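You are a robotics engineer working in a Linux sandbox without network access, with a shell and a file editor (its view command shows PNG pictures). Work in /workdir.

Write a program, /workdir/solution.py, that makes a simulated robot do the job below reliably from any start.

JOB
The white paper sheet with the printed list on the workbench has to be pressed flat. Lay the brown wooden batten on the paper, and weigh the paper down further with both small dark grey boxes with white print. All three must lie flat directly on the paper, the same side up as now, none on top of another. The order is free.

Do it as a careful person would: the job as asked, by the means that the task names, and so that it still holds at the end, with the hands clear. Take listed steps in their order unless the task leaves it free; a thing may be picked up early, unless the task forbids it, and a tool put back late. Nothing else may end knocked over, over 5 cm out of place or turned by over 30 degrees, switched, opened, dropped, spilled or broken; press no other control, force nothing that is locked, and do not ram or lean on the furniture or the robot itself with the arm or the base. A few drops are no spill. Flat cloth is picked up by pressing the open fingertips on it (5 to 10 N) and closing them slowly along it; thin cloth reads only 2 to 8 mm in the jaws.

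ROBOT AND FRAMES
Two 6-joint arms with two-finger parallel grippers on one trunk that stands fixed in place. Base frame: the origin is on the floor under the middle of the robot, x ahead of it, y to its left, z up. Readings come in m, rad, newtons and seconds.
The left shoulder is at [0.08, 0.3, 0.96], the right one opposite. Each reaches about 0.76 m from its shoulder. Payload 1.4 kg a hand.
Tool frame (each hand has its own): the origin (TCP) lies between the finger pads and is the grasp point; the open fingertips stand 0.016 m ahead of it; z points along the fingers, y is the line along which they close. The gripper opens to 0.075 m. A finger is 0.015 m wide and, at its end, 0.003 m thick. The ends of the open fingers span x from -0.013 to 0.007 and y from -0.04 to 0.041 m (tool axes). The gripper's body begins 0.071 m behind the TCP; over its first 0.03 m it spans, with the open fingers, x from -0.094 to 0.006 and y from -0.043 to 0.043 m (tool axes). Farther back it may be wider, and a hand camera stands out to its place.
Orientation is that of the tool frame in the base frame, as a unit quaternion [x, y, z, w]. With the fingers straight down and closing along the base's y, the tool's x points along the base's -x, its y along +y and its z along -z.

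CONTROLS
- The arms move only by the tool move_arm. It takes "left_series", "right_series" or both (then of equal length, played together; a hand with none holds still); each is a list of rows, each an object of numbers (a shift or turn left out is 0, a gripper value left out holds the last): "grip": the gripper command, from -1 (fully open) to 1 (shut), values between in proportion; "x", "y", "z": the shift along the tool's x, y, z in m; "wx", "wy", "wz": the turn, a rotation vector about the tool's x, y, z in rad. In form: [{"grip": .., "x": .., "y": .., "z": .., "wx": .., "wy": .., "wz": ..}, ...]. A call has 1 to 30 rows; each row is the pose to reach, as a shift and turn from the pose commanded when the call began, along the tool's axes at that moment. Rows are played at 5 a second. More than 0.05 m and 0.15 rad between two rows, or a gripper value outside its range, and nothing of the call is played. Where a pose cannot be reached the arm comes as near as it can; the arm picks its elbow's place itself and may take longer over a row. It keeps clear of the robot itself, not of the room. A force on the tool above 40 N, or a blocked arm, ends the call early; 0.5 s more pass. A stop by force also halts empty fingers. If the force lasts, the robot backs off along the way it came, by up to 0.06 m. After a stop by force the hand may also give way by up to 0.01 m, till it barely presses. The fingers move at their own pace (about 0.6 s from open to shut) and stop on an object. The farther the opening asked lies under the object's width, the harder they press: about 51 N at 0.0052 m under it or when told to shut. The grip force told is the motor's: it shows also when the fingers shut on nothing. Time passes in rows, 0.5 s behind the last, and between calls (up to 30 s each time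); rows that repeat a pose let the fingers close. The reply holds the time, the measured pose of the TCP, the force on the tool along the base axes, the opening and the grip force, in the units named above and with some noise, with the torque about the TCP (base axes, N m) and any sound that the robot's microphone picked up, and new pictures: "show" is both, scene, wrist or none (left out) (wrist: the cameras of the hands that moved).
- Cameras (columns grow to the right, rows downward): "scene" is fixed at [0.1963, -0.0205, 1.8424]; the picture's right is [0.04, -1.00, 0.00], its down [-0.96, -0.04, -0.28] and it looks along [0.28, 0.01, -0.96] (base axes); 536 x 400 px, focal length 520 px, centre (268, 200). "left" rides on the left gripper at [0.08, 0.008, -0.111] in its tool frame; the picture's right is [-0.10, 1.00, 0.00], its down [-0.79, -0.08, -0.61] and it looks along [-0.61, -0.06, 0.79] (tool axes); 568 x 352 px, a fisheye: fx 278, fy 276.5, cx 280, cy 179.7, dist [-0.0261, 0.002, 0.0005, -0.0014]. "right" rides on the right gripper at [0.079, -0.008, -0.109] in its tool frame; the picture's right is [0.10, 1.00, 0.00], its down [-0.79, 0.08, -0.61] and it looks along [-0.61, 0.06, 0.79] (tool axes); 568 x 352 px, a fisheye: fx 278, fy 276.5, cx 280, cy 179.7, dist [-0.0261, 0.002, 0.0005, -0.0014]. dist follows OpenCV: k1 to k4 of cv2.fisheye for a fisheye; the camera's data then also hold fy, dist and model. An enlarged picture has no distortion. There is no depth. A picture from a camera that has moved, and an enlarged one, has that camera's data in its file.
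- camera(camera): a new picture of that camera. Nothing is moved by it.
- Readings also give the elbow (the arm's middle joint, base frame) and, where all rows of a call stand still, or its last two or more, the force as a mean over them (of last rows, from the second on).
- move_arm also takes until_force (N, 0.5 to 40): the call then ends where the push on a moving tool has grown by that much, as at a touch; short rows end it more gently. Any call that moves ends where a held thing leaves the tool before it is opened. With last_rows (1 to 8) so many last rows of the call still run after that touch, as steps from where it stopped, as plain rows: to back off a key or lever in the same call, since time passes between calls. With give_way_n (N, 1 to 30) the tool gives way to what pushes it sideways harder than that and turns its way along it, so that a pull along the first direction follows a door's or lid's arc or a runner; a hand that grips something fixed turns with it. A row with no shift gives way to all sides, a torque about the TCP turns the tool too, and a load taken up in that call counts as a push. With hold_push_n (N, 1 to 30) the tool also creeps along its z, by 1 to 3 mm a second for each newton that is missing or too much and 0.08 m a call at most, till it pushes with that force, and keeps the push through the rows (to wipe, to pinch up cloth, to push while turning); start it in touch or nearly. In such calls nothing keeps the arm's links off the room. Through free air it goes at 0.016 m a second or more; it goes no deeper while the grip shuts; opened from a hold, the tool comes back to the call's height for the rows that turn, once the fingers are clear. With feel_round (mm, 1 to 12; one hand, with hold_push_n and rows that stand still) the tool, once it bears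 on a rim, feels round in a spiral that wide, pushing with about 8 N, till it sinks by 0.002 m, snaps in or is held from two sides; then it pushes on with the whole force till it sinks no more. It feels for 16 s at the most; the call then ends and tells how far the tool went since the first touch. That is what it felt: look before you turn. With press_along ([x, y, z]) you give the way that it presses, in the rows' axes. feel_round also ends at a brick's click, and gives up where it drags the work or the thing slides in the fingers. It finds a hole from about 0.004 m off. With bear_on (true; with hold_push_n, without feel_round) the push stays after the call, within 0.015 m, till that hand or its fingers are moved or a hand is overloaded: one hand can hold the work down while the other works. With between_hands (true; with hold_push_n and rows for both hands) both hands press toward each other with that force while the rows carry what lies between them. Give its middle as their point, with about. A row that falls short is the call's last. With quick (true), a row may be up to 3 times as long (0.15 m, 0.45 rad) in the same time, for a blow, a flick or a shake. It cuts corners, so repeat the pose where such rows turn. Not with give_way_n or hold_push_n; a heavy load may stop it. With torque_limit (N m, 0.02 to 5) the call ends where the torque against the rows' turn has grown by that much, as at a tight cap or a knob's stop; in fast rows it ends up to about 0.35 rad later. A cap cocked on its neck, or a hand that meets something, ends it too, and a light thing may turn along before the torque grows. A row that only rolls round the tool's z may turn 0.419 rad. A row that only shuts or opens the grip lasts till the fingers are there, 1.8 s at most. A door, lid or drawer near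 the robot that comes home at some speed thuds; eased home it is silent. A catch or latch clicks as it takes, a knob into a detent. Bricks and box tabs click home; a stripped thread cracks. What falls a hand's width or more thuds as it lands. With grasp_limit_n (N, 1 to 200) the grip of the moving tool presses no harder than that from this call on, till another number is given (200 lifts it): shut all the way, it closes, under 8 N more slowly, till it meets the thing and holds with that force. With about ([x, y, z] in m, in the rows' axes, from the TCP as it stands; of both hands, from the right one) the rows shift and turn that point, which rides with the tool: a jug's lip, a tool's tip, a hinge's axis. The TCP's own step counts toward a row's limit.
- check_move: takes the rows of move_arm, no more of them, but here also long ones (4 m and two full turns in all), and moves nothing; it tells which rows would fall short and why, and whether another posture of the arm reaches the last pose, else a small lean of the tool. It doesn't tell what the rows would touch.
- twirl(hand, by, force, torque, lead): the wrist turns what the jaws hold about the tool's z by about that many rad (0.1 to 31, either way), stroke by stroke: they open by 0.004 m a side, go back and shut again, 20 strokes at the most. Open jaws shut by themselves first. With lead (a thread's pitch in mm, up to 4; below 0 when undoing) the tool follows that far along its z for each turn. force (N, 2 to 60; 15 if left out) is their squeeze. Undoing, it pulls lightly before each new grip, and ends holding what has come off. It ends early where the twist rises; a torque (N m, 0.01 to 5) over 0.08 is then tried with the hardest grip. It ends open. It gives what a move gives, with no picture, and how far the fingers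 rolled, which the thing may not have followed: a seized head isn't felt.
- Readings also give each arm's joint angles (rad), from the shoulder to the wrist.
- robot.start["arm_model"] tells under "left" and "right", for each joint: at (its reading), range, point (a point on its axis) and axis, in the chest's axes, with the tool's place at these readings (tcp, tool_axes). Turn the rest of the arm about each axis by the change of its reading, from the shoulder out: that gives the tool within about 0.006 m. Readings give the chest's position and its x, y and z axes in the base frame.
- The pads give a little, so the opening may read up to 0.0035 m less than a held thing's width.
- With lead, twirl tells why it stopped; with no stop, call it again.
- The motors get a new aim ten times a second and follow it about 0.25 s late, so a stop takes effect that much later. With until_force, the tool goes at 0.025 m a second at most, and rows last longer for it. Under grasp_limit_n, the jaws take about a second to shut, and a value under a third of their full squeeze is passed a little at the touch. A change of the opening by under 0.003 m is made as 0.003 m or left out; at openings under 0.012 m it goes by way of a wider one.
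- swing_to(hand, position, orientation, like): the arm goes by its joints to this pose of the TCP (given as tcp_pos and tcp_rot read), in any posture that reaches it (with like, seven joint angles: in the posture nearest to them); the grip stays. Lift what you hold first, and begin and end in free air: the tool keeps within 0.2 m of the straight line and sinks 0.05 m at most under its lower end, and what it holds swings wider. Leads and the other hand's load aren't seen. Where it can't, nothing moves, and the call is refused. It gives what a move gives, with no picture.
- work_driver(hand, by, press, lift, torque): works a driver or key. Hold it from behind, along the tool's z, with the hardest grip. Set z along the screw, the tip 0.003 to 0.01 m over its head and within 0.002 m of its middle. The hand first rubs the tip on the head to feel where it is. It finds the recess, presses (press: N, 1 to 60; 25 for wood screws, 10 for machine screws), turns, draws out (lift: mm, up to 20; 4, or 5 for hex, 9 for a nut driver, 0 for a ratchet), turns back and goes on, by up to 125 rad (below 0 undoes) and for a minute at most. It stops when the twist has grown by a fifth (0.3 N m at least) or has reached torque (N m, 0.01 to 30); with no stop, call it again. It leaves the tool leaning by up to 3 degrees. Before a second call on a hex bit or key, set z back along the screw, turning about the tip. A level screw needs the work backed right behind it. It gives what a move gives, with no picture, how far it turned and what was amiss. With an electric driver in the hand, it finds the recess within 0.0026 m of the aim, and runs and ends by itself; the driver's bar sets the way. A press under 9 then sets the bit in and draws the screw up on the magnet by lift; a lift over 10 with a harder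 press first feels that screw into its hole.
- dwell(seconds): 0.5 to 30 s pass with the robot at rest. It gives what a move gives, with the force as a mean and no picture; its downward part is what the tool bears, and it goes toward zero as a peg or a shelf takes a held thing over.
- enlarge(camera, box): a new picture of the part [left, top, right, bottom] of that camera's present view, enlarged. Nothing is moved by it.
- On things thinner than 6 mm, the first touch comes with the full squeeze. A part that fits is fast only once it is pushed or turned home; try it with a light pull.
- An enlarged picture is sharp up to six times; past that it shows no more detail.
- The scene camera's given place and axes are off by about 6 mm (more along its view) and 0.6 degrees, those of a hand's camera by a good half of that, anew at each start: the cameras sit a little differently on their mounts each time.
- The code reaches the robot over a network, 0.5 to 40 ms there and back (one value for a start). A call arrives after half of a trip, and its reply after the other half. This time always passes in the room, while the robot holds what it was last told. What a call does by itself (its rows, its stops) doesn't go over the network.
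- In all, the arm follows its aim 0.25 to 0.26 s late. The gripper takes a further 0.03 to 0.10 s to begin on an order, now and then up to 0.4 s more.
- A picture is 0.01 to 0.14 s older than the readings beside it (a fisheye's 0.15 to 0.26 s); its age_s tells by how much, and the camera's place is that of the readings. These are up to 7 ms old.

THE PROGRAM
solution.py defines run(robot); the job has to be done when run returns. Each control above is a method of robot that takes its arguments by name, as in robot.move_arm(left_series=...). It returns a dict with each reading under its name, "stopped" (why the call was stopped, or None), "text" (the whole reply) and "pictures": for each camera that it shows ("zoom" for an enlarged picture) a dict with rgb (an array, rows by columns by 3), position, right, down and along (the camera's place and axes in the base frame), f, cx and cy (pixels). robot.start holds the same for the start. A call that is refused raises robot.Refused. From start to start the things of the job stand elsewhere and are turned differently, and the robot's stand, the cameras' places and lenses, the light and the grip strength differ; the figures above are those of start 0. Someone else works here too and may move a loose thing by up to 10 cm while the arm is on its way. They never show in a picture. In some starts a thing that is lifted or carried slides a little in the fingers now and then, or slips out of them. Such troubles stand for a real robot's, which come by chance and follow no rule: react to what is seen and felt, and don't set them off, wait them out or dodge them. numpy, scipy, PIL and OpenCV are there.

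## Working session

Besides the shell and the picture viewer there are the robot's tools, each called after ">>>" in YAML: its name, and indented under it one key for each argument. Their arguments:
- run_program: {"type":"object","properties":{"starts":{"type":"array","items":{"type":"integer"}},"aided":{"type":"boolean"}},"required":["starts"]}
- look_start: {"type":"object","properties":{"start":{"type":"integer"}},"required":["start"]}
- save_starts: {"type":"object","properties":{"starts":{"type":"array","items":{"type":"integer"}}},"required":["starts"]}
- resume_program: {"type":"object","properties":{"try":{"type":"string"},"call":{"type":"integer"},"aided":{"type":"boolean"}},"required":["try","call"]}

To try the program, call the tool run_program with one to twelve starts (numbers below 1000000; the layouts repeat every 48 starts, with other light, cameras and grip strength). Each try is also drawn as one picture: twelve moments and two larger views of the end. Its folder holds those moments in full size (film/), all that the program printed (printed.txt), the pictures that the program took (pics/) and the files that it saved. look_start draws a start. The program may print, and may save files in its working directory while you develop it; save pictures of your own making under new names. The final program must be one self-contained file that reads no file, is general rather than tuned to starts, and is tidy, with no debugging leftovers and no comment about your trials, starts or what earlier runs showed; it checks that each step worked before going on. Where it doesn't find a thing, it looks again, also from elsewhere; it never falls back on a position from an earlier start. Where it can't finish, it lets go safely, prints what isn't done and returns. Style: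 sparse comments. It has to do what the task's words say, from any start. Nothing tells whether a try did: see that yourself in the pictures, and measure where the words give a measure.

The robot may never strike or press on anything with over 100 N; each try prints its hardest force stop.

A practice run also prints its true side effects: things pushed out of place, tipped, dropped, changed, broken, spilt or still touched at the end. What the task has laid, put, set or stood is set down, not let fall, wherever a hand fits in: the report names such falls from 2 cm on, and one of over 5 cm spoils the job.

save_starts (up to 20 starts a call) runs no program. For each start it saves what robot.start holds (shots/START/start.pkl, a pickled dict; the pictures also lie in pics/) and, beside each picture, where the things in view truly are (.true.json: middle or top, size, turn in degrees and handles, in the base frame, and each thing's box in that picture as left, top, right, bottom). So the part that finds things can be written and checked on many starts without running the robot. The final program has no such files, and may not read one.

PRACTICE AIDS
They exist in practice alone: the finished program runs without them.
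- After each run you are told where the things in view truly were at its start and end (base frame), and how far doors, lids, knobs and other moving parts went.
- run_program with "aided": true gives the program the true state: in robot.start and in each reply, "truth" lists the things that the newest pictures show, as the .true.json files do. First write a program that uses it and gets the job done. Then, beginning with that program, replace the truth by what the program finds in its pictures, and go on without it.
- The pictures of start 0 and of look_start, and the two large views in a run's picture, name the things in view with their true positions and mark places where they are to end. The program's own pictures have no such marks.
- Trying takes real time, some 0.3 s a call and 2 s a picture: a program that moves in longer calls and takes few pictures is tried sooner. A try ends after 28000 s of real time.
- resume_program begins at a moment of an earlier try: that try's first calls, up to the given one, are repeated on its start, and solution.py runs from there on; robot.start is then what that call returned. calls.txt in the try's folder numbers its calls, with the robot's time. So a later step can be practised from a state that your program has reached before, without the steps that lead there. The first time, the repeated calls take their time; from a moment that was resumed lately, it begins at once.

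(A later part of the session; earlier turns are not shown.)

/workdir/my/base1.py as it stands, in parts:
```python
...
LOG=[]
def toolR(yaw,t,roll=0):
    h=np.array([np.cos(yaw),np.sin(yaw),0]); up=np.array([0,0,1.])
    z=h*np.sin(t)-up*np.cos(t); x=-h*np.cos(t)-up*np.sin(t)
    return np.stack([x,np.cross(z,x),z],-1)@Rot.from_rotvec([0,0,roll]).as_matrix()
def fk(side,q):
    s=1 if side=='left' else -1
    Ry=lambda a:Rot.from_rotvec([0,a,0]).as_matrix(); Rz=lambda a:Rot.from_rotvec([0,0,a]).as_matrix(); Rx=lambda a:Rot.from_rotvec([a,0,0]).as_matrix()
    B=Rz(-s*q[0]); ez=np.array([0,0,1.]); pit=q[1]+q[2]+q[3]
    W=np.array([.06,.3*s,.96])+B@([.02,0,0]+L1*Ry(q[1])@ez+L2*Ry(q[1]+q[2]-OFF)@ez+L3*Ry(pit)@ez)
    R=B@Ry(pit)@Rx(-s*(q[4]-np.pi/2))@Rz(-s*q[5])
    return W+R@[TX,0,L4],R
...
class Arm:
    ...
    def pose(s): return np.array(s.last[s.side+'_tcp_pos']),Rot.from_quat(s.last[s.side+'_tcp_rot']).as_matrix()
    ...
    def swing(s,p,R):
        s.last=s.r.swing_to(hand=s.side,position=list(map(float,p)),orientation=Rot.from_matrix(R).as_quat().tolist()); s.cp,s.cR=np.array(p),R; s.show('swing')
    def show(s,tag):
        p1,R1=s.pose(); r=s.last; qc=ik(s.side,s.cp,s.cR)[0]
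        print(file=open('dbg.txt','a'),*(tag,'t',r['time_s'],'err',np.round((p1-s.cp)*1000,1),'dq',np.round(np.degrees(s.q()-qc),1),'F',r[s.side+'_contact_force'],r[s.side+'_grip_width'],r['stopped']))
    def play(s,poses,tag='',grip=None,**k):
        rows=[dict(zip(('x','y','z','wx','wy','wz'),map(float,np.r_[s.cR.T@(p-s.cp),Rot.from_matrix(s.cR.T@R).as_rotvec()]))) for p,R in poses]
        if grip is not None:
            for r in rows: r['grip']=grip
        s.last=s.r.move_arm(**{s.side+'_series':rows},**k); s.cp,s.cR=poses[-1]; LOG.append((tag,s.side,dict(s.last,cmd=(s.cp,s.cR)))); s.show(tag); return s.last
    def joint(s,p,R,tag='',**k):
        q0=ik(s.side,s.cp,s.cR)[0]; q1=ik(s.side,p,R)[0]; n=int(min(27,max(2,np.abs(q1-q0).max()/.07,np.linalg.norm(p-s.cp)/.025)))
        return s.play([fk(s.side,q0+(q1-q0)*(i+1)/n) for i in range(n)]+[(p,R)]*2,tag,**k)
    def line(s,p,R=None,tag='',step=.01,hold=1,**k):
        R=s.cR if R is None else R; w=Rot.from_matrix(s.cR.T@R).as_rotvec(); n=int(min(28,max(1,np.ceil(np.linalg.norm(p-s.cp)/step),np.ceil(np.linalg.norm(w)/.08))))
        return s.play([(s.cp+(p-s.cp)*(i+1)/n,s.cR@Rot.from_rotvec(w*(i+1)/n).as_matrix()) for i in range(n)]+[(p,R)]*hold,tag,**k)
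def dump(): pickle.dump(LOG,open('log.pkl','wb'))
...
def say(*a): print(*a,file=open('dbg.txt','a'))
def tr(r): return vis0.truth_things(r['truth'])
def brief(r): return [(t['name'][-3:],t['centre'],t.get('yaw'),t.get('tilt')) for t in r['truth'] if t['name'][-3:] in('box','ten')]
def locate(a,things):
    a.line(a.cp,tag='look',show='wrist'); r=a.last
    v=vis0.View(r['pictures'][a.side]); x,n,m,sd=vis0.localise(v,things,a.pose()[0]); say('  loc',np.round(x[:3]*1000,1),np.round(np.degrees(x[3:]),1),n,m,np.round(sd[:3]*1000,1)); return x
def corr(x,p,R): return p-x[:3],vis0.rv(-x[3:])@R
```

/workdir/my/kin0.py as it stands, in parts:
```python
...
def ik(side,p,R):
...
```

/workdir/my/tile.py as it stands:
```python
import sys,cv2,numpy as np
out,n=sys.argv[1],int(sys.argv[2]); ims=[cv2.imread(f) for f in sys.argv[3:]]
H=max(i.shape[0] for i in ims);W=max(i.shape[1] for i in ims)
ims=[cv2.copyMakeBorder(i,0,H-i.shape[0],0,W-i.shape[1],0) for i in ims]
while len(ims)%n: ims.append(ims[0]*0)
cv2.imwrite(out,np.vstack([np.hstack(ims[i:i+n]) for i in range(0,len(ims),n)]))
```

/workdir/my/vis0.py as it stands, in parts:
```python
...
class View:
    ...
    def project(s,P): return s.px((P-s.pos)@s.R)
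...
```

>>> run_program:
  starts: [0]
  aided: true

```text
start 0: the program ran to its end; ended at 50 s after 29 calls; force stops 0; side effects: none; picture: runs/006_start0/film.png
truly, at the start (base frame, m): rough batten middle [0.559, -0.149, 0.895], turned -141.0 degrees; punch list middle [0.437, -0.086, 0.881], its own corners [[0.311, -0.109, 0.88], [0.432, -0.214, 0.88], [0.563, -0.063, 0.88], [0.442, 0.042, 0.88]], 100% lying open; one-inch brad box middle [0.626, -0.228, 0.897], turned 98.0 degrees; one-inch brad box middle [0.569, 0.043, 0.897], turned 76.0 degrees; battery charger middle [0.735, 0.156, 0.904], turned -45.0 degrees
truly, at the end (base frame, m): rough batten middle [0.549, -0.148, 0.895], turned -139.0 degrees; punch list middle [0.437, -0.086, 0.881], its own corners [[0.311, -0.109, 0.88], [0.432, -0.214, 0.88], [0.563, -0.063, 0.88], [0.442, 0.042, 0.88]], 100% lying open; one-inch brad box middle [0.621, -0.228, 0.897], turned 96.0 degrees; one-inch brad box middle [0.569, 0.043, 0.897], turned 76.0 degrees; radio volume knob middle [0.834, -0.069, 1.012], turned to 0.0 degrees (shut 0.0, open 240.0); battery charger middle [0.735, 0.156, 0.904], turned -45.0 degrees; site radio middle [0.94, -0.078, 0.995], turned -45.0 degrees; radio tuning knob middle [0.95, -0.185, 1.012], turned to 60.0 degrees (shut 0.0, open 240.0); battery charger cord middle [0.839, 0.182, 1.001]; radio aerial middle [0.986, -0.061, 1.057], turned to -0.0 degrees (shut 0.0, open 90.0)
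truly, parts that move: radio volume knob turns from 0 (shut) to 240 (open) degrees: 0 at the start, 0 to 0 on the way, 0 at the end; radio tuning knob turns from 0 (shut) to 240 (open) degrees: 60 at the start, 60 to 60 on the way, 60 at the end; radio aerial turns from 0 (shut) to 90 (open) degrees: -0 at the start, -0 to -0 on the way, -0 at the end; moisture meter button slides from 0 (shut) to 3 (open) mm: -0 at the start, -0 to -0 on the way, -0 at the end
```

```bash
cd /workdir; cat runs/006_start0/dbg.txt | grep -v '^left_\|^right_\|^chest\|^time' | cut -c1-220
```

```text
up t 1.6 err [-0.8 -0.1 -6.7] dq [ 0.1  0.8  0.8 -0.4  0.1  0.1] F [0.0, 0.0, -0.7] 0.0749 None
swing t 2.5 err [ 1.4 -0.2  0.4] dq [-0.1  0.4 -0.5  0.1 -0.1 -0.1] F [3.3, 0.1, 4.1] 0.0749 None
hover t 5.5 err [-5.2 -0.7  2.4] dq [ 0.  -0.6  0.3  0.9  0.   0. ] F [-6.4, -0.4, -2.5] 0.0411 None
look t 6.4 err [-5.1 -0.7  2.4] dq [ 0.  -0.6  0.3  0.9  0.   0. ] F [-7.5, -0.8, -2.3] 0.0411 None
  loc [-16.4  -4.3   6.8] [-0.  -2.6 -0.1] 287 302 [1.  0.5 0.8]
near t 9.0 err [-9.6 -2.7  2.3] dq [-0.1 -3.7  6.1 -2.7  0.3 -0.2] F [6.0, 0.4, 1.0] 0.0411 None
look t 9.9 err [-10.8  -2.9  -0.2] dq [-0.1 -3.7  6.6 -2.7  0.3 -0.2] F [6.0, 0.8, 1.2] 0.0411 None
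  loc [-15.4  -4.9   7. ] [-0.2 -2.1 -0.3] 209 229 [0.7 0.3 0.3]
press0.01 t 11.8 err [-11.6  -3.3  -2.9] dq [-0.1 -9.6 19.2 -8.7  0.3 -0.1] F [-8.2, -1.2, -4.9] 0.0411 None
press0.004 t 12.9 err [-8.4 -2.7  4.7] dq [-0.1 -5.8 10.1 -4.3  0.3 -0.1] F [4.8, 0.5, 1.6] 0.0411 None
press0 t 14.0 err [-9.  -2.7  4.8] dq [-0.1 -5.1  8.6 -3.4  0.3 -0.1] F [5.9, 1.4, 2.8] 0.0411 None
press-0.004 t 15.2 err [-8.9 -2.9  8.5] dq [-0.1 -5.1  7.7 -3.   0.3 -0.1] F [6.4, 0.5, 2.8] 0.0411 None
press-0.008 t 16.3 err [-8.8 -3.  12.3] dq [-0.1 -5.   6.7 -2.3  0.3 -0.1] F [6.9, 0.0, 5.1] 0.0411 None
press-0.012 t 17.4 err [-8.8 -3.2 16.4] dq [-0.1 -5.1  6.2 -2.   0.3 -0.1] F [5.4, 0.0, 4.5] 0.0411 None
look t 18.4 err [-8.8 -3.2 16.4] dq [-0.1 -5.1  6.2 -2.   0.3 -0.1] F [4.7, 0.8, 4.8] 0.0411 None
  loc [-15.   -4.6   7.9] [-0.3 -2.  -0.3] 180 214 [0.6 0.3 0.3]
drag t 20.3 err [ 3.4 -3.3 17.6] dq [-0.2 -5.5  7.6 -6.2  0.5 -0.5] F [6.6, -0.2, 3.2] 0.0411 None
[('ten', [0.559, -0.149, 0.895], -141.0, 0), ('box', [0.626, -0.228, 0.897], 98.0, 0), ('box', [0.569, 0.043, 0.897], 76.0, 0)]
drag t 21.9 err [ 0.8 -2.8 18. ] dq [-0.1 -6.2  8.6 -6.   0.5 -0.6] F [5.2, 0.4, 3.0] 0.0411 None
[('ten', [0.559, -0.149, 0.895], -141.0, 0), ('box', [0.623, -0.228, 0.897], 96.0, 0), ('box', [0.569, 0.043, 0.897], 76.0, 0)]
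drag t 23.4 err [-1.  -3.5 17.1] dq [-0.2 -6.9  9.8 -6.   0.3 -0.2] F [-5.7, -2.1, 0.3] 0.0411 None
[('ten', [0.559, -0.149, 0.895], -141.0, 0), ('box', [0.622, -0.228, 0.897], 95.0, 0), ('box', [0.569, 0.043, 0.897], 76.0, 0)]
drag t 25.0 err [ 2.7 -3.9 17. ] dq [-0.4 -8.2 12.5 -8.3  0.6  0.1] F [-8.7, -4.2, -1.4] 0.0411 None
[('ten', [0.559, -0.149, 0.895], -141.0, 0), ('box', [0.621, -0.228, 0.897], 96.0, 0), ('box', [0.569, 0.043, 0.897], 76.0, 0)]
off t 26.4 err [ -7.9  -2.9 -11.7] dq [-0.1 -0.8  2.7 -3.7  0.5  0.1] F [-3.3, -0.3, -0.1] 0.0411 None
[('ten', [0.559, -0.149, 0.895], -141.0, 0), ('box', [0.621, -0.228, 0.897], 96.0, 0), ('box', [0.569, 0.043, 0.897], 76.0, 0)]
hover t 30.1 err [-10.9  -3.9 -24.7] dq [-0.  -4.4 13.  -8.2  0.4  0.4] F [5.7, 0.5, 2.0] 0.0749 None
look t 31.1 err [-10.9  -3.8 -24.7] dq [-0.  -4.4 13.  -8.2  0.4  0.4] F [6.8, 1.5, 2.8] 0.0749 None
  loc [-9.3 -8.5  7.6] [ 0.1 -1.9  0. ] 319 326 [0.6 0.5 0.4]
near t 33.6 err [-12.4  -3.6 -15.2] dq [  0.1  -8.   18.3 -11.    0.1  -0.2] F [-6.4, -2.8, -1.4] 0.0749 None
look t 34.5 err [-12.4  -3.6 -15.1] dq [  0.1  -8.   18.3 -11.    0.1  -0.2] F [-7.3, -3.0, -1.6] 0.0749 None
  loc [-8.8 -8.6  7.8] [ 0.1 -1.8 -0. ] 250 294 [0.4 0.3 0.2]
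down t 37.1 err [-8.7 -2.3 -1.1] dq [-0.  -5.4 10.5 -6.8 -0.2 -0.1] F [4.3, -0.1, 7.2] 0.0749 None
look t 38.0 err [-8.7 -2.3 -1.1] dq [-0.  -5.4 10.5 -6.8 -0.2 -0.1] F [3.0, 0.0, 6.5] 0.0749 None
  loc [-8.  -8.7  8.1] [-0.  -1.6 -0.2] 197 269 [0.4 0.3 0.2]
close t 42.4 err [-8.5 -0.8 -1.3] dq [ 0.1 -5.6 10.8 -7.2 -0.4  0. ] F [-4.5, -1.7, 3.7] 0.038 None
[('ten', [0.555, -0.144, 0.895], -140.0, 0), ('box', [0.621, -0.228, 0.897], 96.0, 0), ('box', [0.569, 0.043, 0.897], 76.0, 0)] time_s: 42.4
right joints allow a turn about the tool's z of: [2.443, -1.745]
lift t 44.9 err [-14.5  -2.8 -22.5] dq [  0.1  -7.1  18.3 -10.6  -0.2   0. ] F [-7.7, -2.5, -4.4] 0.0377 None
[('ten', [0.549, -0.146, 0.912], -140.0, 2), ('box', [0.621, -0.228, 0.897], 96.0, 0), ('box', [0.569, 0.043, 0.897], 76.0, 0)]
lower t 46.0 err [-16.1  -3.8  34.6] dq [ 0.1 -3.9 -0.8  5.7 -0.2  0. ] F [-2.8, -0.9, -2.8] 0.0377 stopped in row 3 (right hand): the force on the tool changed by as much as was asked; the commanded pose now lies on the
[('ten', [0.547, -0.147, 0.91], -140.0, 2), ('box', [0.621, -0.228, 0.897], 96.0, 0), ('box', [0.569, 0.043, 0.897], 76.0, 0)] time_s: 46.0
right joints allow a turn about the tool's z of: [2.443, -1.745]
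stopped in row 3 (right hand): the force on the tool changed by as much as was asked; the commanded pose now lies on the row's line, as far along as the tool got
open t 47.8 err [0.4 0.4 0.8] dq [ 0.1  0.4 -0.8  0.4  0.  -0.1] F [-4.2, -1.0, -1.4] 0.0749 None
[('ten', [0.549, -0.148, 0.895], -139.0, 0), ('box', [0.621, -0.228, 0.897], 96.0, 0), ('box', [0.569, 0.043, 0.897], 76.0, 0)]
lift t 49.7 err [ 2.1 -0.4 -5. ] dq [-0.1 -1.1  3.1 -3.7  0.  -0.1] F [-4.0, -1.1, 0.6] 0.0749 None
[('ten', [0.549, -0.148, 0.895], -139.0, 0), ('box', [0.621, -0.228, 0.897], 96.0, 0), ('box', [0.569, 0.043, 0.897], 76.0, 0)]
reach False
```

```bash
cd /workdir/runs/006_start0; python3 - <<'E'
import pickle
L=pickle.load(open('log.pkl','rb'))
for tag,side,r in L[1:]:
    ex=[k for k in r if not k.startswith(('left_','right_','chest')) and k not in('stopped','text','time_s','pictures','truth','cmd')]
    if ex and tag[:4] not in('pres',): print(tag,[(k,r[k]) for k in ex if 'allow' not in k], r['right_joint angles'])
E
ls pics | grep png | tr '\n' ' '; cd pics; python3 /workdir/my/tile.py /workdir/my/t.png 3 013_right.png 014_scene.png 017_right.png 024_right.png 025_right.png 026_right.png
```

```text
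up [] [-0.003, 0.44, 0.0, 1.299, 1.422, 1.566, -0.003]
hover [] [0.127, 0.668, 0.0, 0.942, 0.965, 1.571, 0.0]
look [] [0.127, 0.668, 0.0, 0.941, 0.965, 1.571, 0.0]
near [('right hand out of reach, approached as far as the arm can', "row 8 (row 8: the arm can't take that pose from this posture; short by 0.011 m and 0.0 rad)")] [0.127, 1.087, 0.0, 0.347, 1.171, 1.571, 0.0]
look [] [0.127, 1.087, 0.0, 0.356, 1.171, 1.571, 0.0]
look [] [0.127, 0.949, 0.0, 0.698, 0.939, 1.567, 0.0]
drag [] [0.148, 0.93, 0.0, 0.733, 0.923, 1.655, 0.143]
drag [] [0.168, 0.935, 0.0, 0.7, 1.026, 1.721, 0.297]
drag [] [0.178, 0.956, 0.0, 0.642, 1.145, 1.765, 0.463]
drag [] [0.183, 0.972, 0.0, 0.602, 1.23, 1.796, 0.628]
off [('right hand out of reach, approached as far as the arm can', "row 4 (row 4: the arm can't take that pose from this posture; short by 0.007 m and 0.0 rad)")] [0.188, 1.084, 0.0, 0.288, 1.47, 1.794, 0.628]
hover [] [0.244, 0.634, 0.0, 1.077, 1.038, 1.398, -0.393]
look [] [0.244, 0.634, 0.0, 1.077, 1.038, 1.398, -0.393]
near [] [0.281, 0.836, 0.0, 0.901, 1.019, 1.4, -0.368]
look [] [0.281, 0.836, 0.0, 0.901, 1.019, 1.4, -0.368]
down [] [0.279, 0.824, 0.0, 1.019, 0.892, 1.396, -0.367]
look [] [0.279, 0.824, 0.0, 1.019, 0.892, 1.396, -0.367]
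close [] [0.281, 0.822, 0.0, 1.025, 0.885, 1.391, -0.365]
lift [] [0.281, 0.848, 0.0, 0.895, 1.033, 1.395, -0.365]
lower [('stopped in row 3 (right hand)', "the force on the tool changed by as much as was asked; the commanded pose now lies on the row's line, as far along as the tool got")] [0.281, 0.848, 0.0, 0.906, 1.03, 1.395, -0.365]
open [] [0.281, 0.848, 0.0, 0.902, 1.031, 1.395, -0.365]
lift [('right hand out of reach, approached as far as the arm can', 'row 7 (row 7: joint 4 at its end (1 is at the shoulder); short by 0.006 m and 0.0 rad)')] [0.278, 1.011, 0.0, 0.295, 1.447, 1.395, -0.365]
000_left.png 000_right.png 000_scene.png 005_right.png 007_right.png 016_right.png 017_right.png 017_scene.png 018_right.png 018_scene.png 019_right.png 019_scene.png 020_right.png 020_scene.png 021_right.png 021_scene.png 023_right.png 026_right.png 028_right.png 029_right.png 029_scene.png 030_right.png 030_scene.png 031_right.png 031_scene.png 032_right.png 032_scene.png 033_right.png 033_scene.png [ WARN:0@0.012] global loadsave.cpp:275 findDecoder imread_('013_right.png'): can't open/read file: check file path/integrity
[ WARN:0@0.012] global loadsave.cpp:275 findDecoder imread_('014_scene.png'): can't open/read file: check file path/integrity
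[ WARN:0@0.020] global loadsave.cpp:275 findDecoder imread_('024_right.png'): can't open/read file: check file path/integrity
[ WARN:0@0.021] global loadsave.cpp:275 findDecoder imread_('025_right.png'): can't open/read file: check file path/integrity
Traceback (most recent call last):
  File "/workdir/my/tile.py", line 3, in <module>
    H=max(i.shape[0] for i in ims);W=max(i.shape[1] for i in ims)
  File "/workdir/my/tile.py", line 3, in <genexpr>
    H=max(i.shape[0] for i in ims);W=max(i.shape[1] for i in ims)
          ^^^^^^^
AttributeError: 'NoneType' object has no attribute 'shape'
```

```bash
cd /workdir/runs/006_start0/pics; python3 /workdir/my/tile.py /workdir/my/t.png 3 007_right.png 016_right.png 020_right.png 026_right.png 028_right.png 030_right.png
```

```text
(no output)
```

View /workdir/my/t.png

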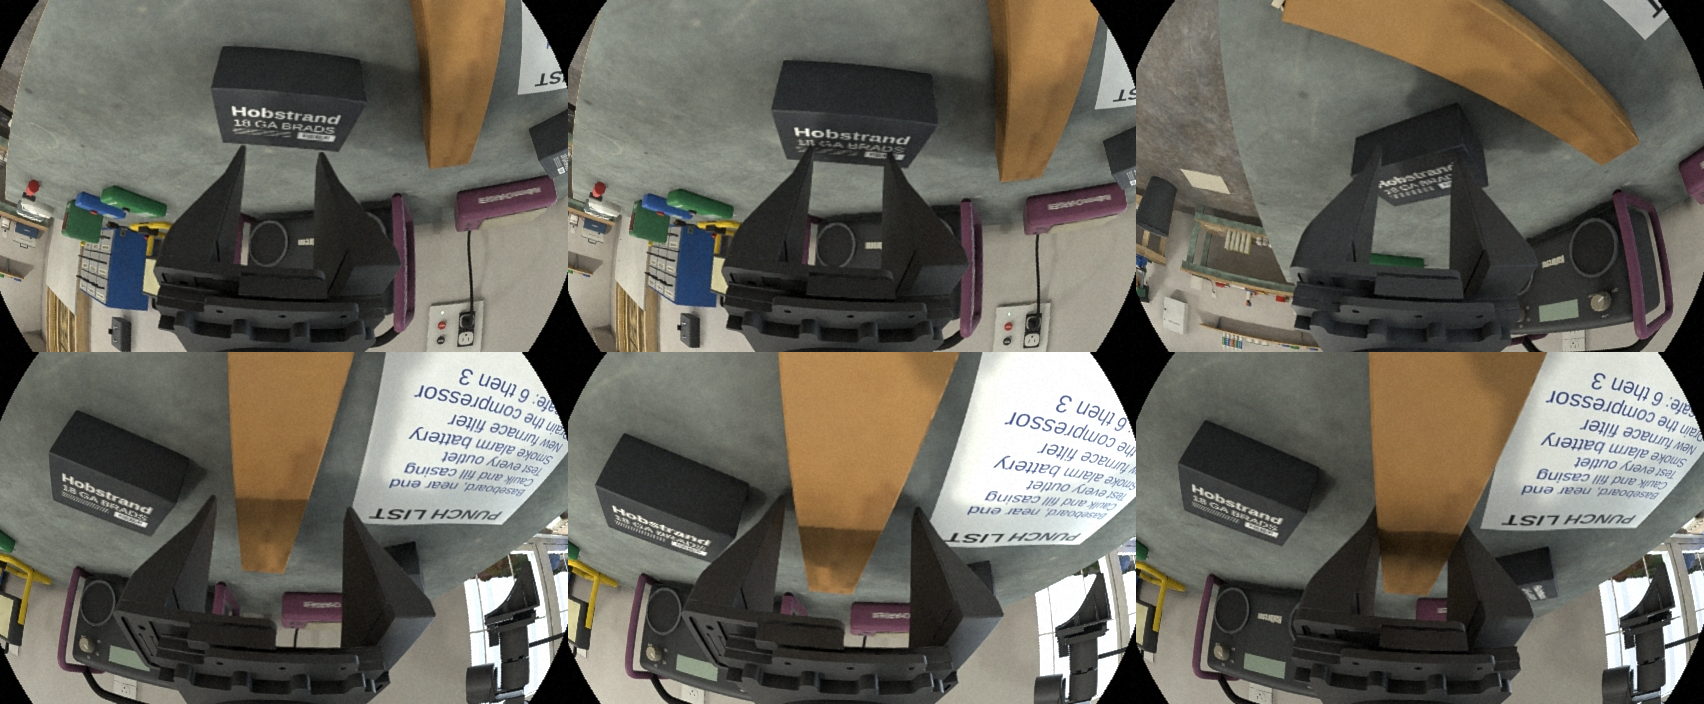

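```bash
cd /workdir; python3 - <<'E'
s=open('my/base1.py').read()
s=s.replace("s.show(tag); return s.last","s.show(tag)\n        if s.last['stopped'] or 'out of reach' in s.last['text']: say('  SHORT',[l for l in s.last['text'].split('\\n') if 'reach' in l or 'stopped' in l]); s.cp,s.cR=s.pose()\n        return s.last")
open('my/base1.py','w').write(s)
E
cat my/base1.py > solution.py; cat >> solution.py <<'E'
def run(robot):
    LOG.append(('start','',robot.start)); things=tr(robot.start)
    side='right'; a=Arm(robot,side); p,R=a.pose(); s=-1
    a.line(p+[0,0,.1],tag='up',step=.03); home=(np.array([.33,.3*s,1.02]),toolR(0,.15)); a.swing(*home)
    def tcp(tip,R): return tip-R@[.005,0,.016]
    for mode,val,t in(('pos',.025,45),('pos',.045,45),('push',8,45),('push',16,40),('hook',.02,45)):
        box=min([t for t in things if t[0]=='box'],key=lambda t:t[1][1]); c=box[1]; say('=====',mode,val,c)
        yaw=np.arctan2(c[1]+.3,c[0]-.06); R=toolR(yaw,np.radians(t)); h=np.array([np.cos(yaw),np.sin(yaw),0]); tip=c+[0,0,.017]+h*.008
        if mode=='hook': tip=c+h*.05+[0,0,.017]
        a.joint(tcp(tip+[0,0,.04],R)-h*.02,R,'hover',grip=-.1); x=locate(a,things)
        a.line(*corr(x,tcp(tip+[0,0,.004],R),R),tag='near'); x=locate(a,things)
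        if mode in('pos','hook'):
            a.line(*corr(x,tcp(tip+[0,0,-val],R),R),tag='press',step=.005)
            r=a.line(a.cp-h*.04,tag='drag',step=.004,show='wrist')
        else:
            r=a.line(a.cp,tag='push',hold=8,hold_push_n=val,press_along=(a.cR.T@[0,0,-1]).tolist()); say(r['text'][-400:])
            r=a.line(a.cp-h*.03,tag='drag',step=.003,hold_push_n=val,press_along=(a.cR.T@[0,0,-1]).tolist(),show='wrist')
        say(brief(r)); a.cp,a.cR=a.pose()
        a.line(a.cp+[0,0,.06],tag='off'); a.swing(a.pose()[0],a.pose()[1]); r=robot.camera(camera='scene'); say(brief(r)); things=tr(r)
    dump()
E
```

```text
(no output)
```

>>> run_program:
  starts: [0]
  aided: true

```text
start 0: the program ran to its end; ended at 74 s after 47 calls; force stops 0; side effects: none; picture: runs/007_start0/film.png
truly, at the start (base frame, m): rough batten middle [0.559, -0.149, 0.895], turned -141.0 degrees; punch list middle [0.437, -0.086, 0.881], its own corners [[0.311, -0.109, 0.88], [0.432, -0.214, 0.88], [0.563, -0.063, 0.88], [0.442, 0.042, 0.88]], 100% lying open; one-inch brad box middle [0.626, -0.228, 0.897], turned 98.0 degrees; one-inch brad box middle [0.569, 0.043, 0.897], turned 76.0 degrees; battery charger middle [0.735, 0.156, 0.904], turned -45.0 degrees
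truly, at the end (base frame, m): rough batten middle [0.549, -0.138, 0.895], turned -149.0 degrees; punch list middle [0.423, -0.058, 0.881], its own corners [[0.296, -0.067, 0.88], [0.404, -0.184, 0.88], [0.551, -0.049, 0.88], [0.443, 0.069, 0.88]], 100% lying open; one-inch brad box middle [0.498, -0.247, 0.897], turned 97.0 degrees; one-inch brad box middle [0.569, 0.043, 0.897], turned 76.0 degrees; radio volume knob middle [0.834, -0.069, 1.012], turned to 0.0 degrees (shut 0.0, open 240.0); battery charger middle [0.735, 0.156, 0.904], turned -45.0 degrees; radio tuning knob middle [0.95, -0.185, 1.012], turned to 60.0 degrees (shut 0.0, open 240.0); site radio middle [0.94, -0.078, 0.995], turned -45.0 degrees
truly, parts that move: radio volume knob turns from 0 (shut) to 240 (open) degrees: 0 at the start, 0 to 0 on the way, 0 at the end; radio tuning knob turns from 0 (shut) to 240 (open) degrees: 60 at the start, 60 to 60 on the way, 60 at the end; radio aerial turns from 0 (shut) to 90 (open) degrees: -0 at the start, -0 to -0 on the way, -0 at the end; moisture meter button slides from 0 (shut) to 3 (open) mm: -0 at the start, -0 to -0 on the way, -0 at the end
```

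```bash
cd /workdir; cat runs/007_start0/dbg.txt | grep -v '^left_\|^right_\|^chest\|^time\|^look\|^swing\|^hover' | cut -c1-200
```

```text
up t 1.6 err [-0.9 -0.1 -6.9] dq [ 0.1  0.8  0.8 -0.5  0.1  0.1] F [0.0, 0.0, -0.7] 0.0749 None
===== pos 0.025 [ 0.626 -0.228  0.897]
  loc [-16.7  -4.5   6.3] [-0.3 -2.2 -0.3] 230 249 [0.7 0.4 0.4]
near t 9.2 err [-2.3 -1.5  2.3] dq [-0.  -0.8  1.  -0.4  0.3 -0.1] F [-6.8, -0.7, -0.9] 0.0411 None
  loc [-15.3  -5.3   6.4] [-0.2 -1.3 -0.2] 143 182 [0.5 0.3 0.3]
press t 12.5 err [13.4 -0.  23. ] dq [-0.2 -0.7 -1.8 -1.6 -0.  -0.1] F [7.5, 1.1, 4.3] 0.0411 None
drag t 15.4 err [23.1  1.5 23.4] dq [-0.1  0.  -2.  -4.4 -0.  -0.2] F [6.1, 0.8, 2.2] 0.0411 None
[('ten', [0.559, -0.149, 0.895], -141.0, 0), ('box', [0.6, -0.231, 0.897], 98.0, 0), ('box', [0.569, 0.043, 0.897], 76.0, 0)]
off t 17.4 err [-17.2  -1.3 -32.9] dq [0.2 2.1 0.2 4.7 0.1 0. ] F [-0.5, -1.4, -2.5] 0.0411 None
[('ten', [0.559, -0.149, 0.895], -141.0, 0), ('box', [0.584, -0.233, 0.897], 98.0, 0), ('box', [0.569, 0.043, 0.897], 76.0, 0)]
===== pos 0.045 [ 0.584 -0.233  0.897]
  loc [-15.7  -3.3   6.4] [-0.4 -2.1  0.1] 295 325 [0.6 0.3 0.4]
near t 23.0 err [-2.1 -0.3  2.4] dq [-0.  -0.5  0.2  0.4  0.  -0.3] F [-5.7, 0.1, -0.1] 0.0411 None
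  loc [-15.   -2.8   7.1] [-0.5 -1.5  0.1] 226 269 [0.4 0.2 0.2]
press t 27.1 err [19.3  2.7 36.6] dq [ 0.  -1.9 -2.1 -2.2  0.1 -0.3] F [-0.8, 0.2, 5.9] 0.0411 None
drag t 29.8 err [32.2  4.1 36.8] dq [ 0.  -0.6 -2.4 -5.8 -0.  -0.3] F [6.2, 1.8, 4.1] 0.0411 None
[('ten', [0.559, -0.149, 0.895], -141.0, 0), ('box', [0.559, -0.236, 0.897], 98.0, 0), ('box', [0.569, 0.043, 0.897], 76.0, 0)]
off t 31.9 err [-25.1  -3.7 -47.7] dq [-0.1  3.1  0.6  6.3  0.1 -0. ] F [-1.0, 0.6, -2.1] 0.0411 None
[('ten', [0.556, -0.145, 0.895], -143.0, 0), ('box', [0.543, -0.239, 0.897], 98.0, 0), ('box', [0.569, 0.043, 0.897], 76.0, 0)]
===== push 8 [ 0.543 -0.239  0.897]
  loc [-14.2  -3.1   6.6] [-0.3 -1.6  0.4] 283 338 [0.7 0.4 0.5]
near t 37.6 err [-3.5 -0.4 -0.7] dq [-0.  -0.5  0.6  0.1  0.  -0.1] F [-3.5, -1.2, 0.1] 0.0411 None
  loc [-14.2  -3.4   6.8] [-0.3 -1.5  0.4] 272 327 [0.3 0.2 0.2]
push t 41.2 err [12.5  1.  -5.5] dq [-0.1  0.9  2.4 -7.2 -0.1 -0.3] F [0.7, -0.6, 4.0] 0.0411 None
.0]
right joints allow a turn about the tool's z of: [2.094, -2.094]
drag t 44.0 err [41.6  4.9 -9.7] dq [ -0.    4.1   4.6 -20.6  -0.1  -0.4] F [3.9, 0.4, 6.1] 0.0411 None
[('ten', [0.555, -0.145, 0.895], -143.0, 0), ('box', [0.543, -0.239, 0.897], 98.0, 0), ('box', [0.569, 0.043, 0.897], 76.0, 0)]
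off t 45.9 err [-22.1  -2.8 -52.2] dq [0.  4.1 0.  6.3 0.1 0.1] F [0.3, -0.2, -0.4] 0.0411 None
[('ten', [0.552, -0.142, 0.895], -146.0, 0), ('box', [0.526, -0.242, 0.897], 97.0, 0), ('box', [0.569, 0.043, 0.897], 76.0, 0)]
===== push 16 [ 0.526 -0.242  0.897]
  loc [-14.7  -1.6   7.6] [-0.4 -1.5  0.2] 306 353 [0.6 0.3 0.5]
near t 51.5 err [-3.3  0.3 -0.2] dq [ 0.1 -0.3  0.2  0.5  0.1 -0.1] F [-1.5, -0.5, -0.3] 0.0411 None
  loc [-15.   -2.1   8.3] [-0.5 -1.6  0.1] 254 297 [0.4 0.2 0.2]
push t 55.1 err [ 22.7   2.7 -12.2] dq [  0.1   1.5   4.5 -12.9   0.1  -0.5] F [-0.2, 0.4, 5.9] 0.0411 None
ght_mean force: [-0.54, 0.26, 6.54]
right joints allow a turn about the tool's z of: [2.094, -2.094]
drag t 58.0 err [ 58.7   7.2 -20. ] dq [  0.1   5.8   7.4 -30.1   0.2  -0.8] F [0.0, 1.4, 12.2] 0.0408 None
[('ten', [0.552, -0.142, 0.895], -146.0, 0), ('box', [0.531, -0.243, 0.897], 100.0, 0), ('box', [0.569, 0.043, 0.897], 76.0, 0)]
off t 60.0 err [-19.   -2.5 -56.5] dq [-0.1  5.2 -0.7  6.   0.1  0.4] F [-0.3, -0.3, 1.0] 0.0411 None
[('ten', [0.551, -0.14, 0.895], -147.0, 0), ('box', [0.514, -0.244, 0.897], 98.0, 0), ('box', [0.569, 0.043, 0.897], 76.0, 0)]
===== hook 0.02 [ 0.514 -0.244  0.897]
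  loc [-14.6  -2.    7.1] [-0.5 -1.6  0.4] 248 286 [0.8 0.3 0.3]
near t 65.3 err [-3.8 -0.7  0.1] dq [-0.  -0.5  0.5  0.3  0.1 -0.1] F [-5.5, -0.2, -1.0] 0.0411 None
  loc [-14.7  -1.9   7.5] [-0.5 -1.5  0.3] 210 247 [0.7 0.2 0.3]
press t 68.4 err [0.6 0.6 7.3] dq [ 0.1 -0.6 -0.8  0.9  0.2 -0. ] F [-0.4, 0.3, 2.3] 0.0411 None
drag t 71.3 err [11.   1.4  8.1] dq [ 0.   0.5 -1.2 -1.7  0.2 -0.1] F [5.6, 0.2, -0.5] 0.0411 None
[('ten', [0.55, -0.138, 0.895], -148.0, 0), ('box', [0.502, -0.246, 0.897], 97.0, 0), ('box', [0.569, 0.043, 0.897], 76.0, 0)]
off t 73.5 err [ -8.6  -0.6 -16.7] dq [ 0.1  1.2  0.3  1.9  0.  -0. ] F [3.8, 0.8, -0.5] 0.0411 None
[('ten', [0.549, -0.138, 0.895], -149.0, 0), ('box', [0.498, -0.247, 0.897], 97.0, 0), ('box', [0.569, 0.043, 0.897], 76.0, 0)]
```

View /workdir/runs/007_start0/film.png

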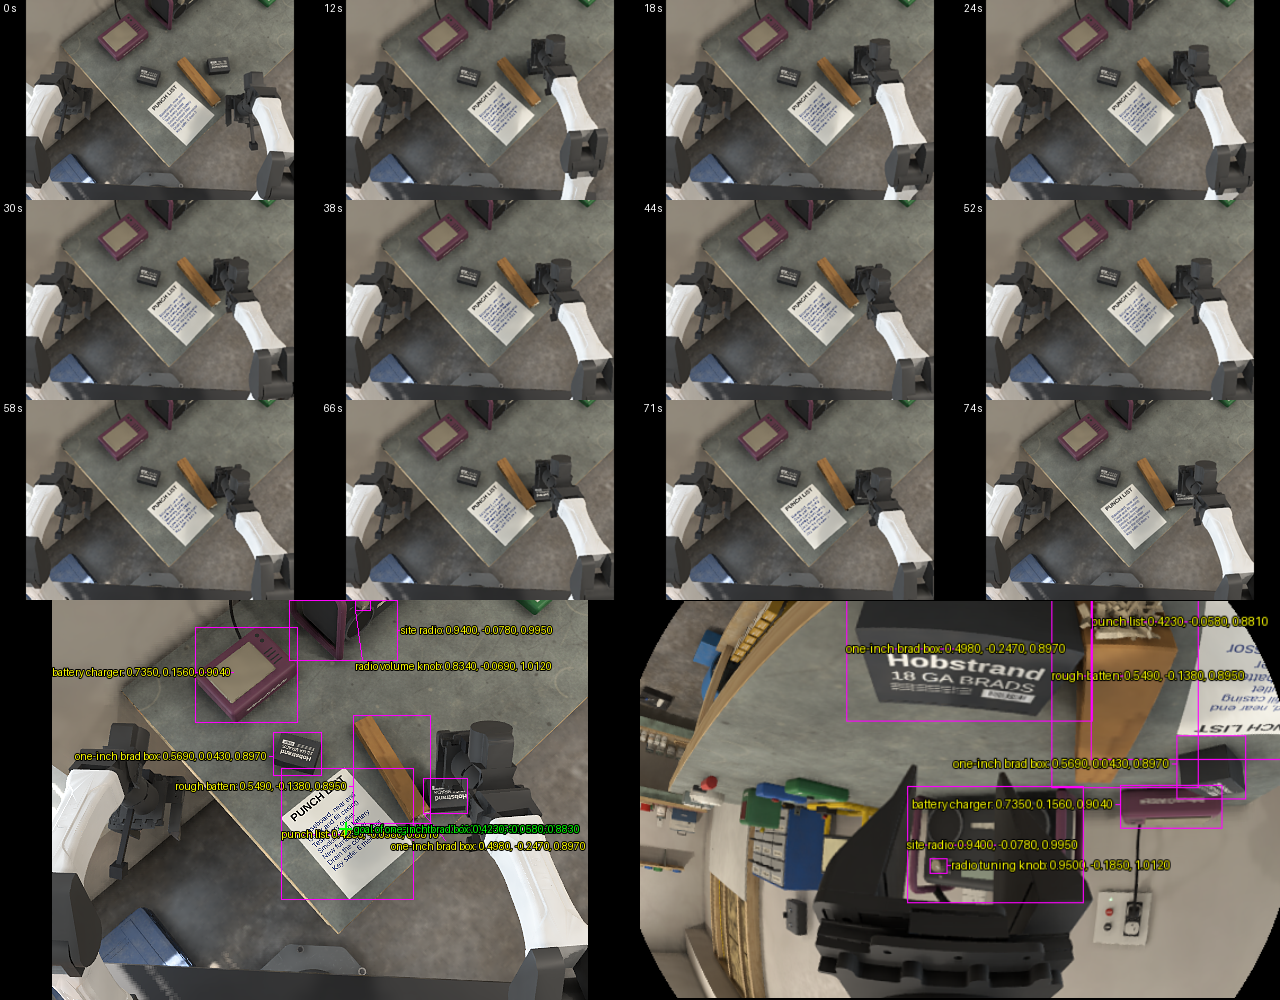

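```bash
cd /workdir/runs/007_start0; python3 - <<'E'
import pickle,numpy as np
from scipy.spatial.transform import Rotation as Rot
np.set_printoptions(suppress=True,precision=3)
L=pickle.load(open('log.pkl','rb'))
for tag,side,r in L[1:]:
    P=[t['centre'] for t in r['truth'] if t['name']=='punch list']; B=[t['centre'] for t in r['truth'] if t['name']=='rough batten']
    p=np.array(r['right_tcp_pos']); R=Rot.from_quat(r['right_tcp_rot']).as_matrix()
    if tag in('drag','look'): print(tag,r['time_s'],p,'cam',p+R@[.079,-.008,-.109],'tilt',round(np.degrees(np.arccos(-R[2,2]))),P,B)
E
```

```text
look 6.8 [ 0.6   -0.231  0.97 ] cam [ 0.47  -0.256  0.992] tilt 45 [[0.437, -0.086, 0.881]] [[0.559, -0.149, 0.895]]
look 10.2 [ 0.641 -0.225  0.929] cam [ 0.511 -0.25   0.955] tilt 43 [[0.437, -0.086, 0.881]] [[0.559, -0.149, 0.895]]
drag 15.4 [ 0.625 -0.226  0.921] cam [ 0.493 -0.252  0.931] tilt 50 [[0.437, -0.086, 0.881]] [[0.559, -0.149, 0.895]]
look 20.6 [ 0.565 -0.235  0.963] cam [ 0.435 -0.26   0.986] tilt 44 [[0.437, -0.086, 0.881]] [[0.559, -0.149, 0.895]]
look 23.9 [ 0.598 -0.23   0.929] cam [ 0.468 -0.255  0.955] tilt 43 [[0.437, -0.086, 0.881]] [[0.559, -0.149, 0.895]]
drag 29.8 [ 0.592 -0.231  0.913] cam [ 0.459 -0.257  0.917] tilt 52 [[0.437, -0.086, 0.881]] [[0.559, -0.149, 0.895]]
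look 35.2 [ 0.528 -0.24   0.968] cam [ 0.397 -0.265  0.988] tilt 45 [[0.437, -0.086, 0.881]] [[0.556, -0.145, 0.895]]
look 38.5 [ 0.554 -0.236  0.926] cam [ 0.424 -0.26   0.951] tilt 43 [[0.437, -0.086, 0.881]] [[0.556, -0.145, 0.895]]
drag 44.0 [ 0.569 -0.235  0.917] cam [ 0.437 -0.259  0.913] tilt 55 [[0.437, -0.086, 0.881]] [[0.555, -0.145, 0.895]]
look 49.2 [ 0.508 -0.243  0.964] cam [ 0.38  -0.267  0.997] tilt 40 [[0.436, -0.085, 0.881]] [[0.552, -0.142, 0.895]]
look 52.4 [ 0.539 -0.24   0.926] cam [ 0.411 -0.264  0.963] tilt 38 [[0.436, -0.085, 0.881]] [[0.552, -0.142, 0.895]]
drag 58.0 [ 0.571 -0.237  0.906] cam [ 0.439 -0.262  0.903] tilt 55 [[0.436, -0.085, 0.881]] [[0.552, -0.142, 0.895]]
look 63.0 [ 0.535 -0.241  0.962] cam [ 0.405 -0.266  0.985] tilt 44 [[0.436, -0.085, 0.881]] [[0.551, -0.14, 0.895]]
look 66.3 [ 0.567 -0.238  0.926] cam [ 0.436 -0.261  0.951] tilt 43 [[0.436, -0.085, 0.881]] [[0.551, -0.14, 0.895]]
drag 71.3 [ 0.542 -0.24   0.909] cam [ 0.411 -0.264  0.928] tilt 46 [[0.423, -0.058, 0.881]] [[0.55, -0.138, 0.895]]
```

```bash
cd /workdir; cat my/base1.py > solution.py; cat >> solution.py <<'E'
def zoom_at(robot,c,half):
    v=vis0.View(robot.start['pictures']['scene']); u=v.project(c); k=v.f[0]*half/((c-v.pos)@v.R[:,2])
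    return robot.enlarge(camera='scene',box=[int(u[0]-k*1.34),int(u[1]-k),int(u[0]+k*1.34),int(u[1]+k)])
def run(robot):
    LOG.append(('start','',robot.start)); things=tr(robot.start)
    side='right'; a=Arm(robot,side); p,R=a.pose(); s=-1
    a.line(p+[0,0,.1],tag='up',step=.03); home=(np.array([.33,.3*s,1.02]),toolR(0,.15)); a.swing(*home)
    cam=robot.start['pictures']['scene']['position']
    for roll in(0,np.pi/2):
        p=np.array([.5,.06,1.15]); R=toolR(np.radians(45),np.radians(100),roll)
        a.joint(p,R,'pose'); a.line(a.cp,tag='look'); z=zoom_at(robot,p-R[:,2]*.1,.15); LOG.append(('zoom',side,dict(a.last,pictures=z['pictures'])))
    P=things[[t[0] for t in things].index('paper')][1]
    a.joint(P+[-.03,-.035,.07],toolR(np.radians(45),0),'paper')
    for g in(-1,0,1):
        a.line(a.cp,tag='fing',grip=g,hold=5,show='wrist')
    a.joint(*home,'home')
    dump()
E
cd my; cat > stiff.py <<'E'
from base1 import *
X=[];Y=[]
for f in('005_start0','005_start2'):
  for side_ in('right','left'):
    X=[];Y=[]
    for tag,side,r in pickle.load(open(f'../runs/{f}/log.pkl','rb')):
        if side!=side_ or tag not in('look','step'): continue
        q=np.delete(r[side+'_joint angles'],2); p,R=fk(side,q); J=[]
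        for k in range(6):
            d=np.zeros(6); d[k]=1e-5; p2,R2=fk(side,q+d); J.append(np.r_[p2-p,Rot.from_matrix(R2@R.T).as_rotvec()]/1e-5)
        qm=ik(side,np.array(r[side+'_tcp_pos']),Rot.from_quat(r[side+'_tcp_rot']).as_matrix())[0]
        Y.append(np.array(J)@np.r_[r[side+'_contact_force'],r[side+'_ft_torque']]); X.append(qm-ik(side,*r['cmd'])[0])
    X=np.array(X);Y=np.array(Y)
    print(f,side_,'kp',np.round([np.polyfit(X[:,k],Y[:,k],1)[0] for k in range(6)],1),'dead deg',np.round(np.degrees(np.percentile(abs(X),80,axis=0)),2),'mean',np.round(np.degrees(X.mean(0)),2))
E
python3 stiff.py
```

```text
005_start0 right kp [ 27.2 -56.9  82.4 -15.    5.7   0.8] dead deg [0.24 0.84 0.55 0.62 0.61 0.34] mean [-0.09  0.34 -0.17  0.14 -0.27 -0.07]
005_start0 left kp [  6.8 -46.7  64.1 -45.3   0.8   6.4] dead deg [0.27 0.81 0.85 0.65 0.51 0.49] mean [-0.08  0.07  0.23 -0.15 -0.12 -0.14]
005_start2 right kp [ 44.2 -42.   67.4 -46.7   3.5   5. ] dead deg [0.2  0.71 0.74 0.54 0.44 0.49] mean [ 0.03  0.15  0.21 -0.03 -0.1   0.01]
005_start2 left kp [ 51.5 -41.7  67.6 -55.8  11.2  -0.1] dead deg [0.2  0.9  0.83 0.54 0.33 0.25] mean [-0.06 -0.13  0.1   0.03 -0.07  0.02]
```

>>> run_program:
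  starts: [0]
  aided: true

```text
start 0: the program ran to its end; ended at 31 s after 13 calls; force stops 0; side effects: none; picture: runs/008_start0/film.png
truly, at the start (base frame, m): rough batten middle [0.559, -0.149, 0.895], turned -141.0 degrees; punch list middle [0.437, -0.086, 0.881], its own corners [[0.311, -0.109, 0.88], [0.432, -0.214, 0.88], [0.563, -0.063, 0.88], [0.442, 0.042, 0.88]], 100% lying open; one-inch brad box middle [0.626, -0.228, 0.897], turned 98.0 degrees; one-inch brad box middle [0.569, 0.043, 0.897], turned 76.0 degrees; battery charger middle [0.735, 0.156, 0.904], turned -45.0 degrees
truly, at the end (base frame, m): rough batten middle [0.559, -0.149, 0.895], turned -141.0 degrees; punch list middle [0.437, -0.086, 0.881], its own corners [[0.311, -0.109, 0.88], [0.432, -0.214, 0.88], [0.563, -0.063, 0.88], [0.442, 0.042, 0.88]], 100% lying open; one-inch brad box middle [0.626, -0.228, 0.897], turned 98.0 degrees; one-inch brad box middle [0.569, 0.043, 0.897], turned 76.0 degrees; battery charger middle [0.735, 0.156, 0.904], turned -45.0 degrees
truly, parts that move: radio volume knob turns from 0 (shut) to 240 (open) degrees: 0 at the start, 0 to 0 on the way, 0 at the end
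```

```bash
cd /workdir/my; cat > side.py <<'E'
from base1 import *
import cv2
L=pickle.load(open('../runs/008_start0/log.pkl','rb')); ims=[]
k=0
for tag,side,r in L:
    if tag=='zoom':
        v=vis0.View(r['pictures']['zoom']); p=np.array(r['right_tcp_pos']); R=Rot.from_quat(r['right_tcp_rot']).as_matrix()
        print('view dir in tool',np.round(R.T@(p-v.pos)/np.linalg.norm(p-v.pos),2))
        zz,aa=np.meshgrid(np.arange(.04,-.28,-.0004),np.arange(-.13,.13,.0004))
        P=np.stack([0*aa-.02,aa,zz],-1) if k==0 else np.stack([aa,0*aa,zz],-1); k+=1
        im=cv2.remap(np.ascontiguousarray(v.rgb[...,::-1]),v.project(P@R.T+p).astype(np.float32),None,1); im=(255*(im/255.)**.6).astype(np.uint8)
        for z in np.arange(.04,-.28,-.02): x=int((.04-z)/.0004); cv2.line(im,(x,0),(x,650),(0,255,255) if abs(z)<1e-6 else (90,160,90),1); cv2.putText(im,f'{z*100:.0f}',(x,12),0,.4,(0,0,255))
        for a in np.arange(-.12,.13,.02): y=int((a+.13)/.0004); cv2.line(im,(0,y),(800,y),(0,255,255) if abs(a)<1e-6 else (90,160,90),1); cv2.putText(im,f'{a*100:.0f}',(0,y),0,.4,(0,0,255))
        ims.append(im[:650,:800])
top=np.hstack(ims); W=[cv2.resize(r['pictures']['right']['rgb'][...,::-1],(533,330)) for t,s,r in L if t=='fing']
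cv2.imwrite('t.png',np.vstack([top[:,:1599],np.hstack(W)]))
E
python3 side.py
```

```text
view dir in tool [ 0.96 -0.21  0.19]
view dir in tool [-0.2  -0.96  0.19]
```

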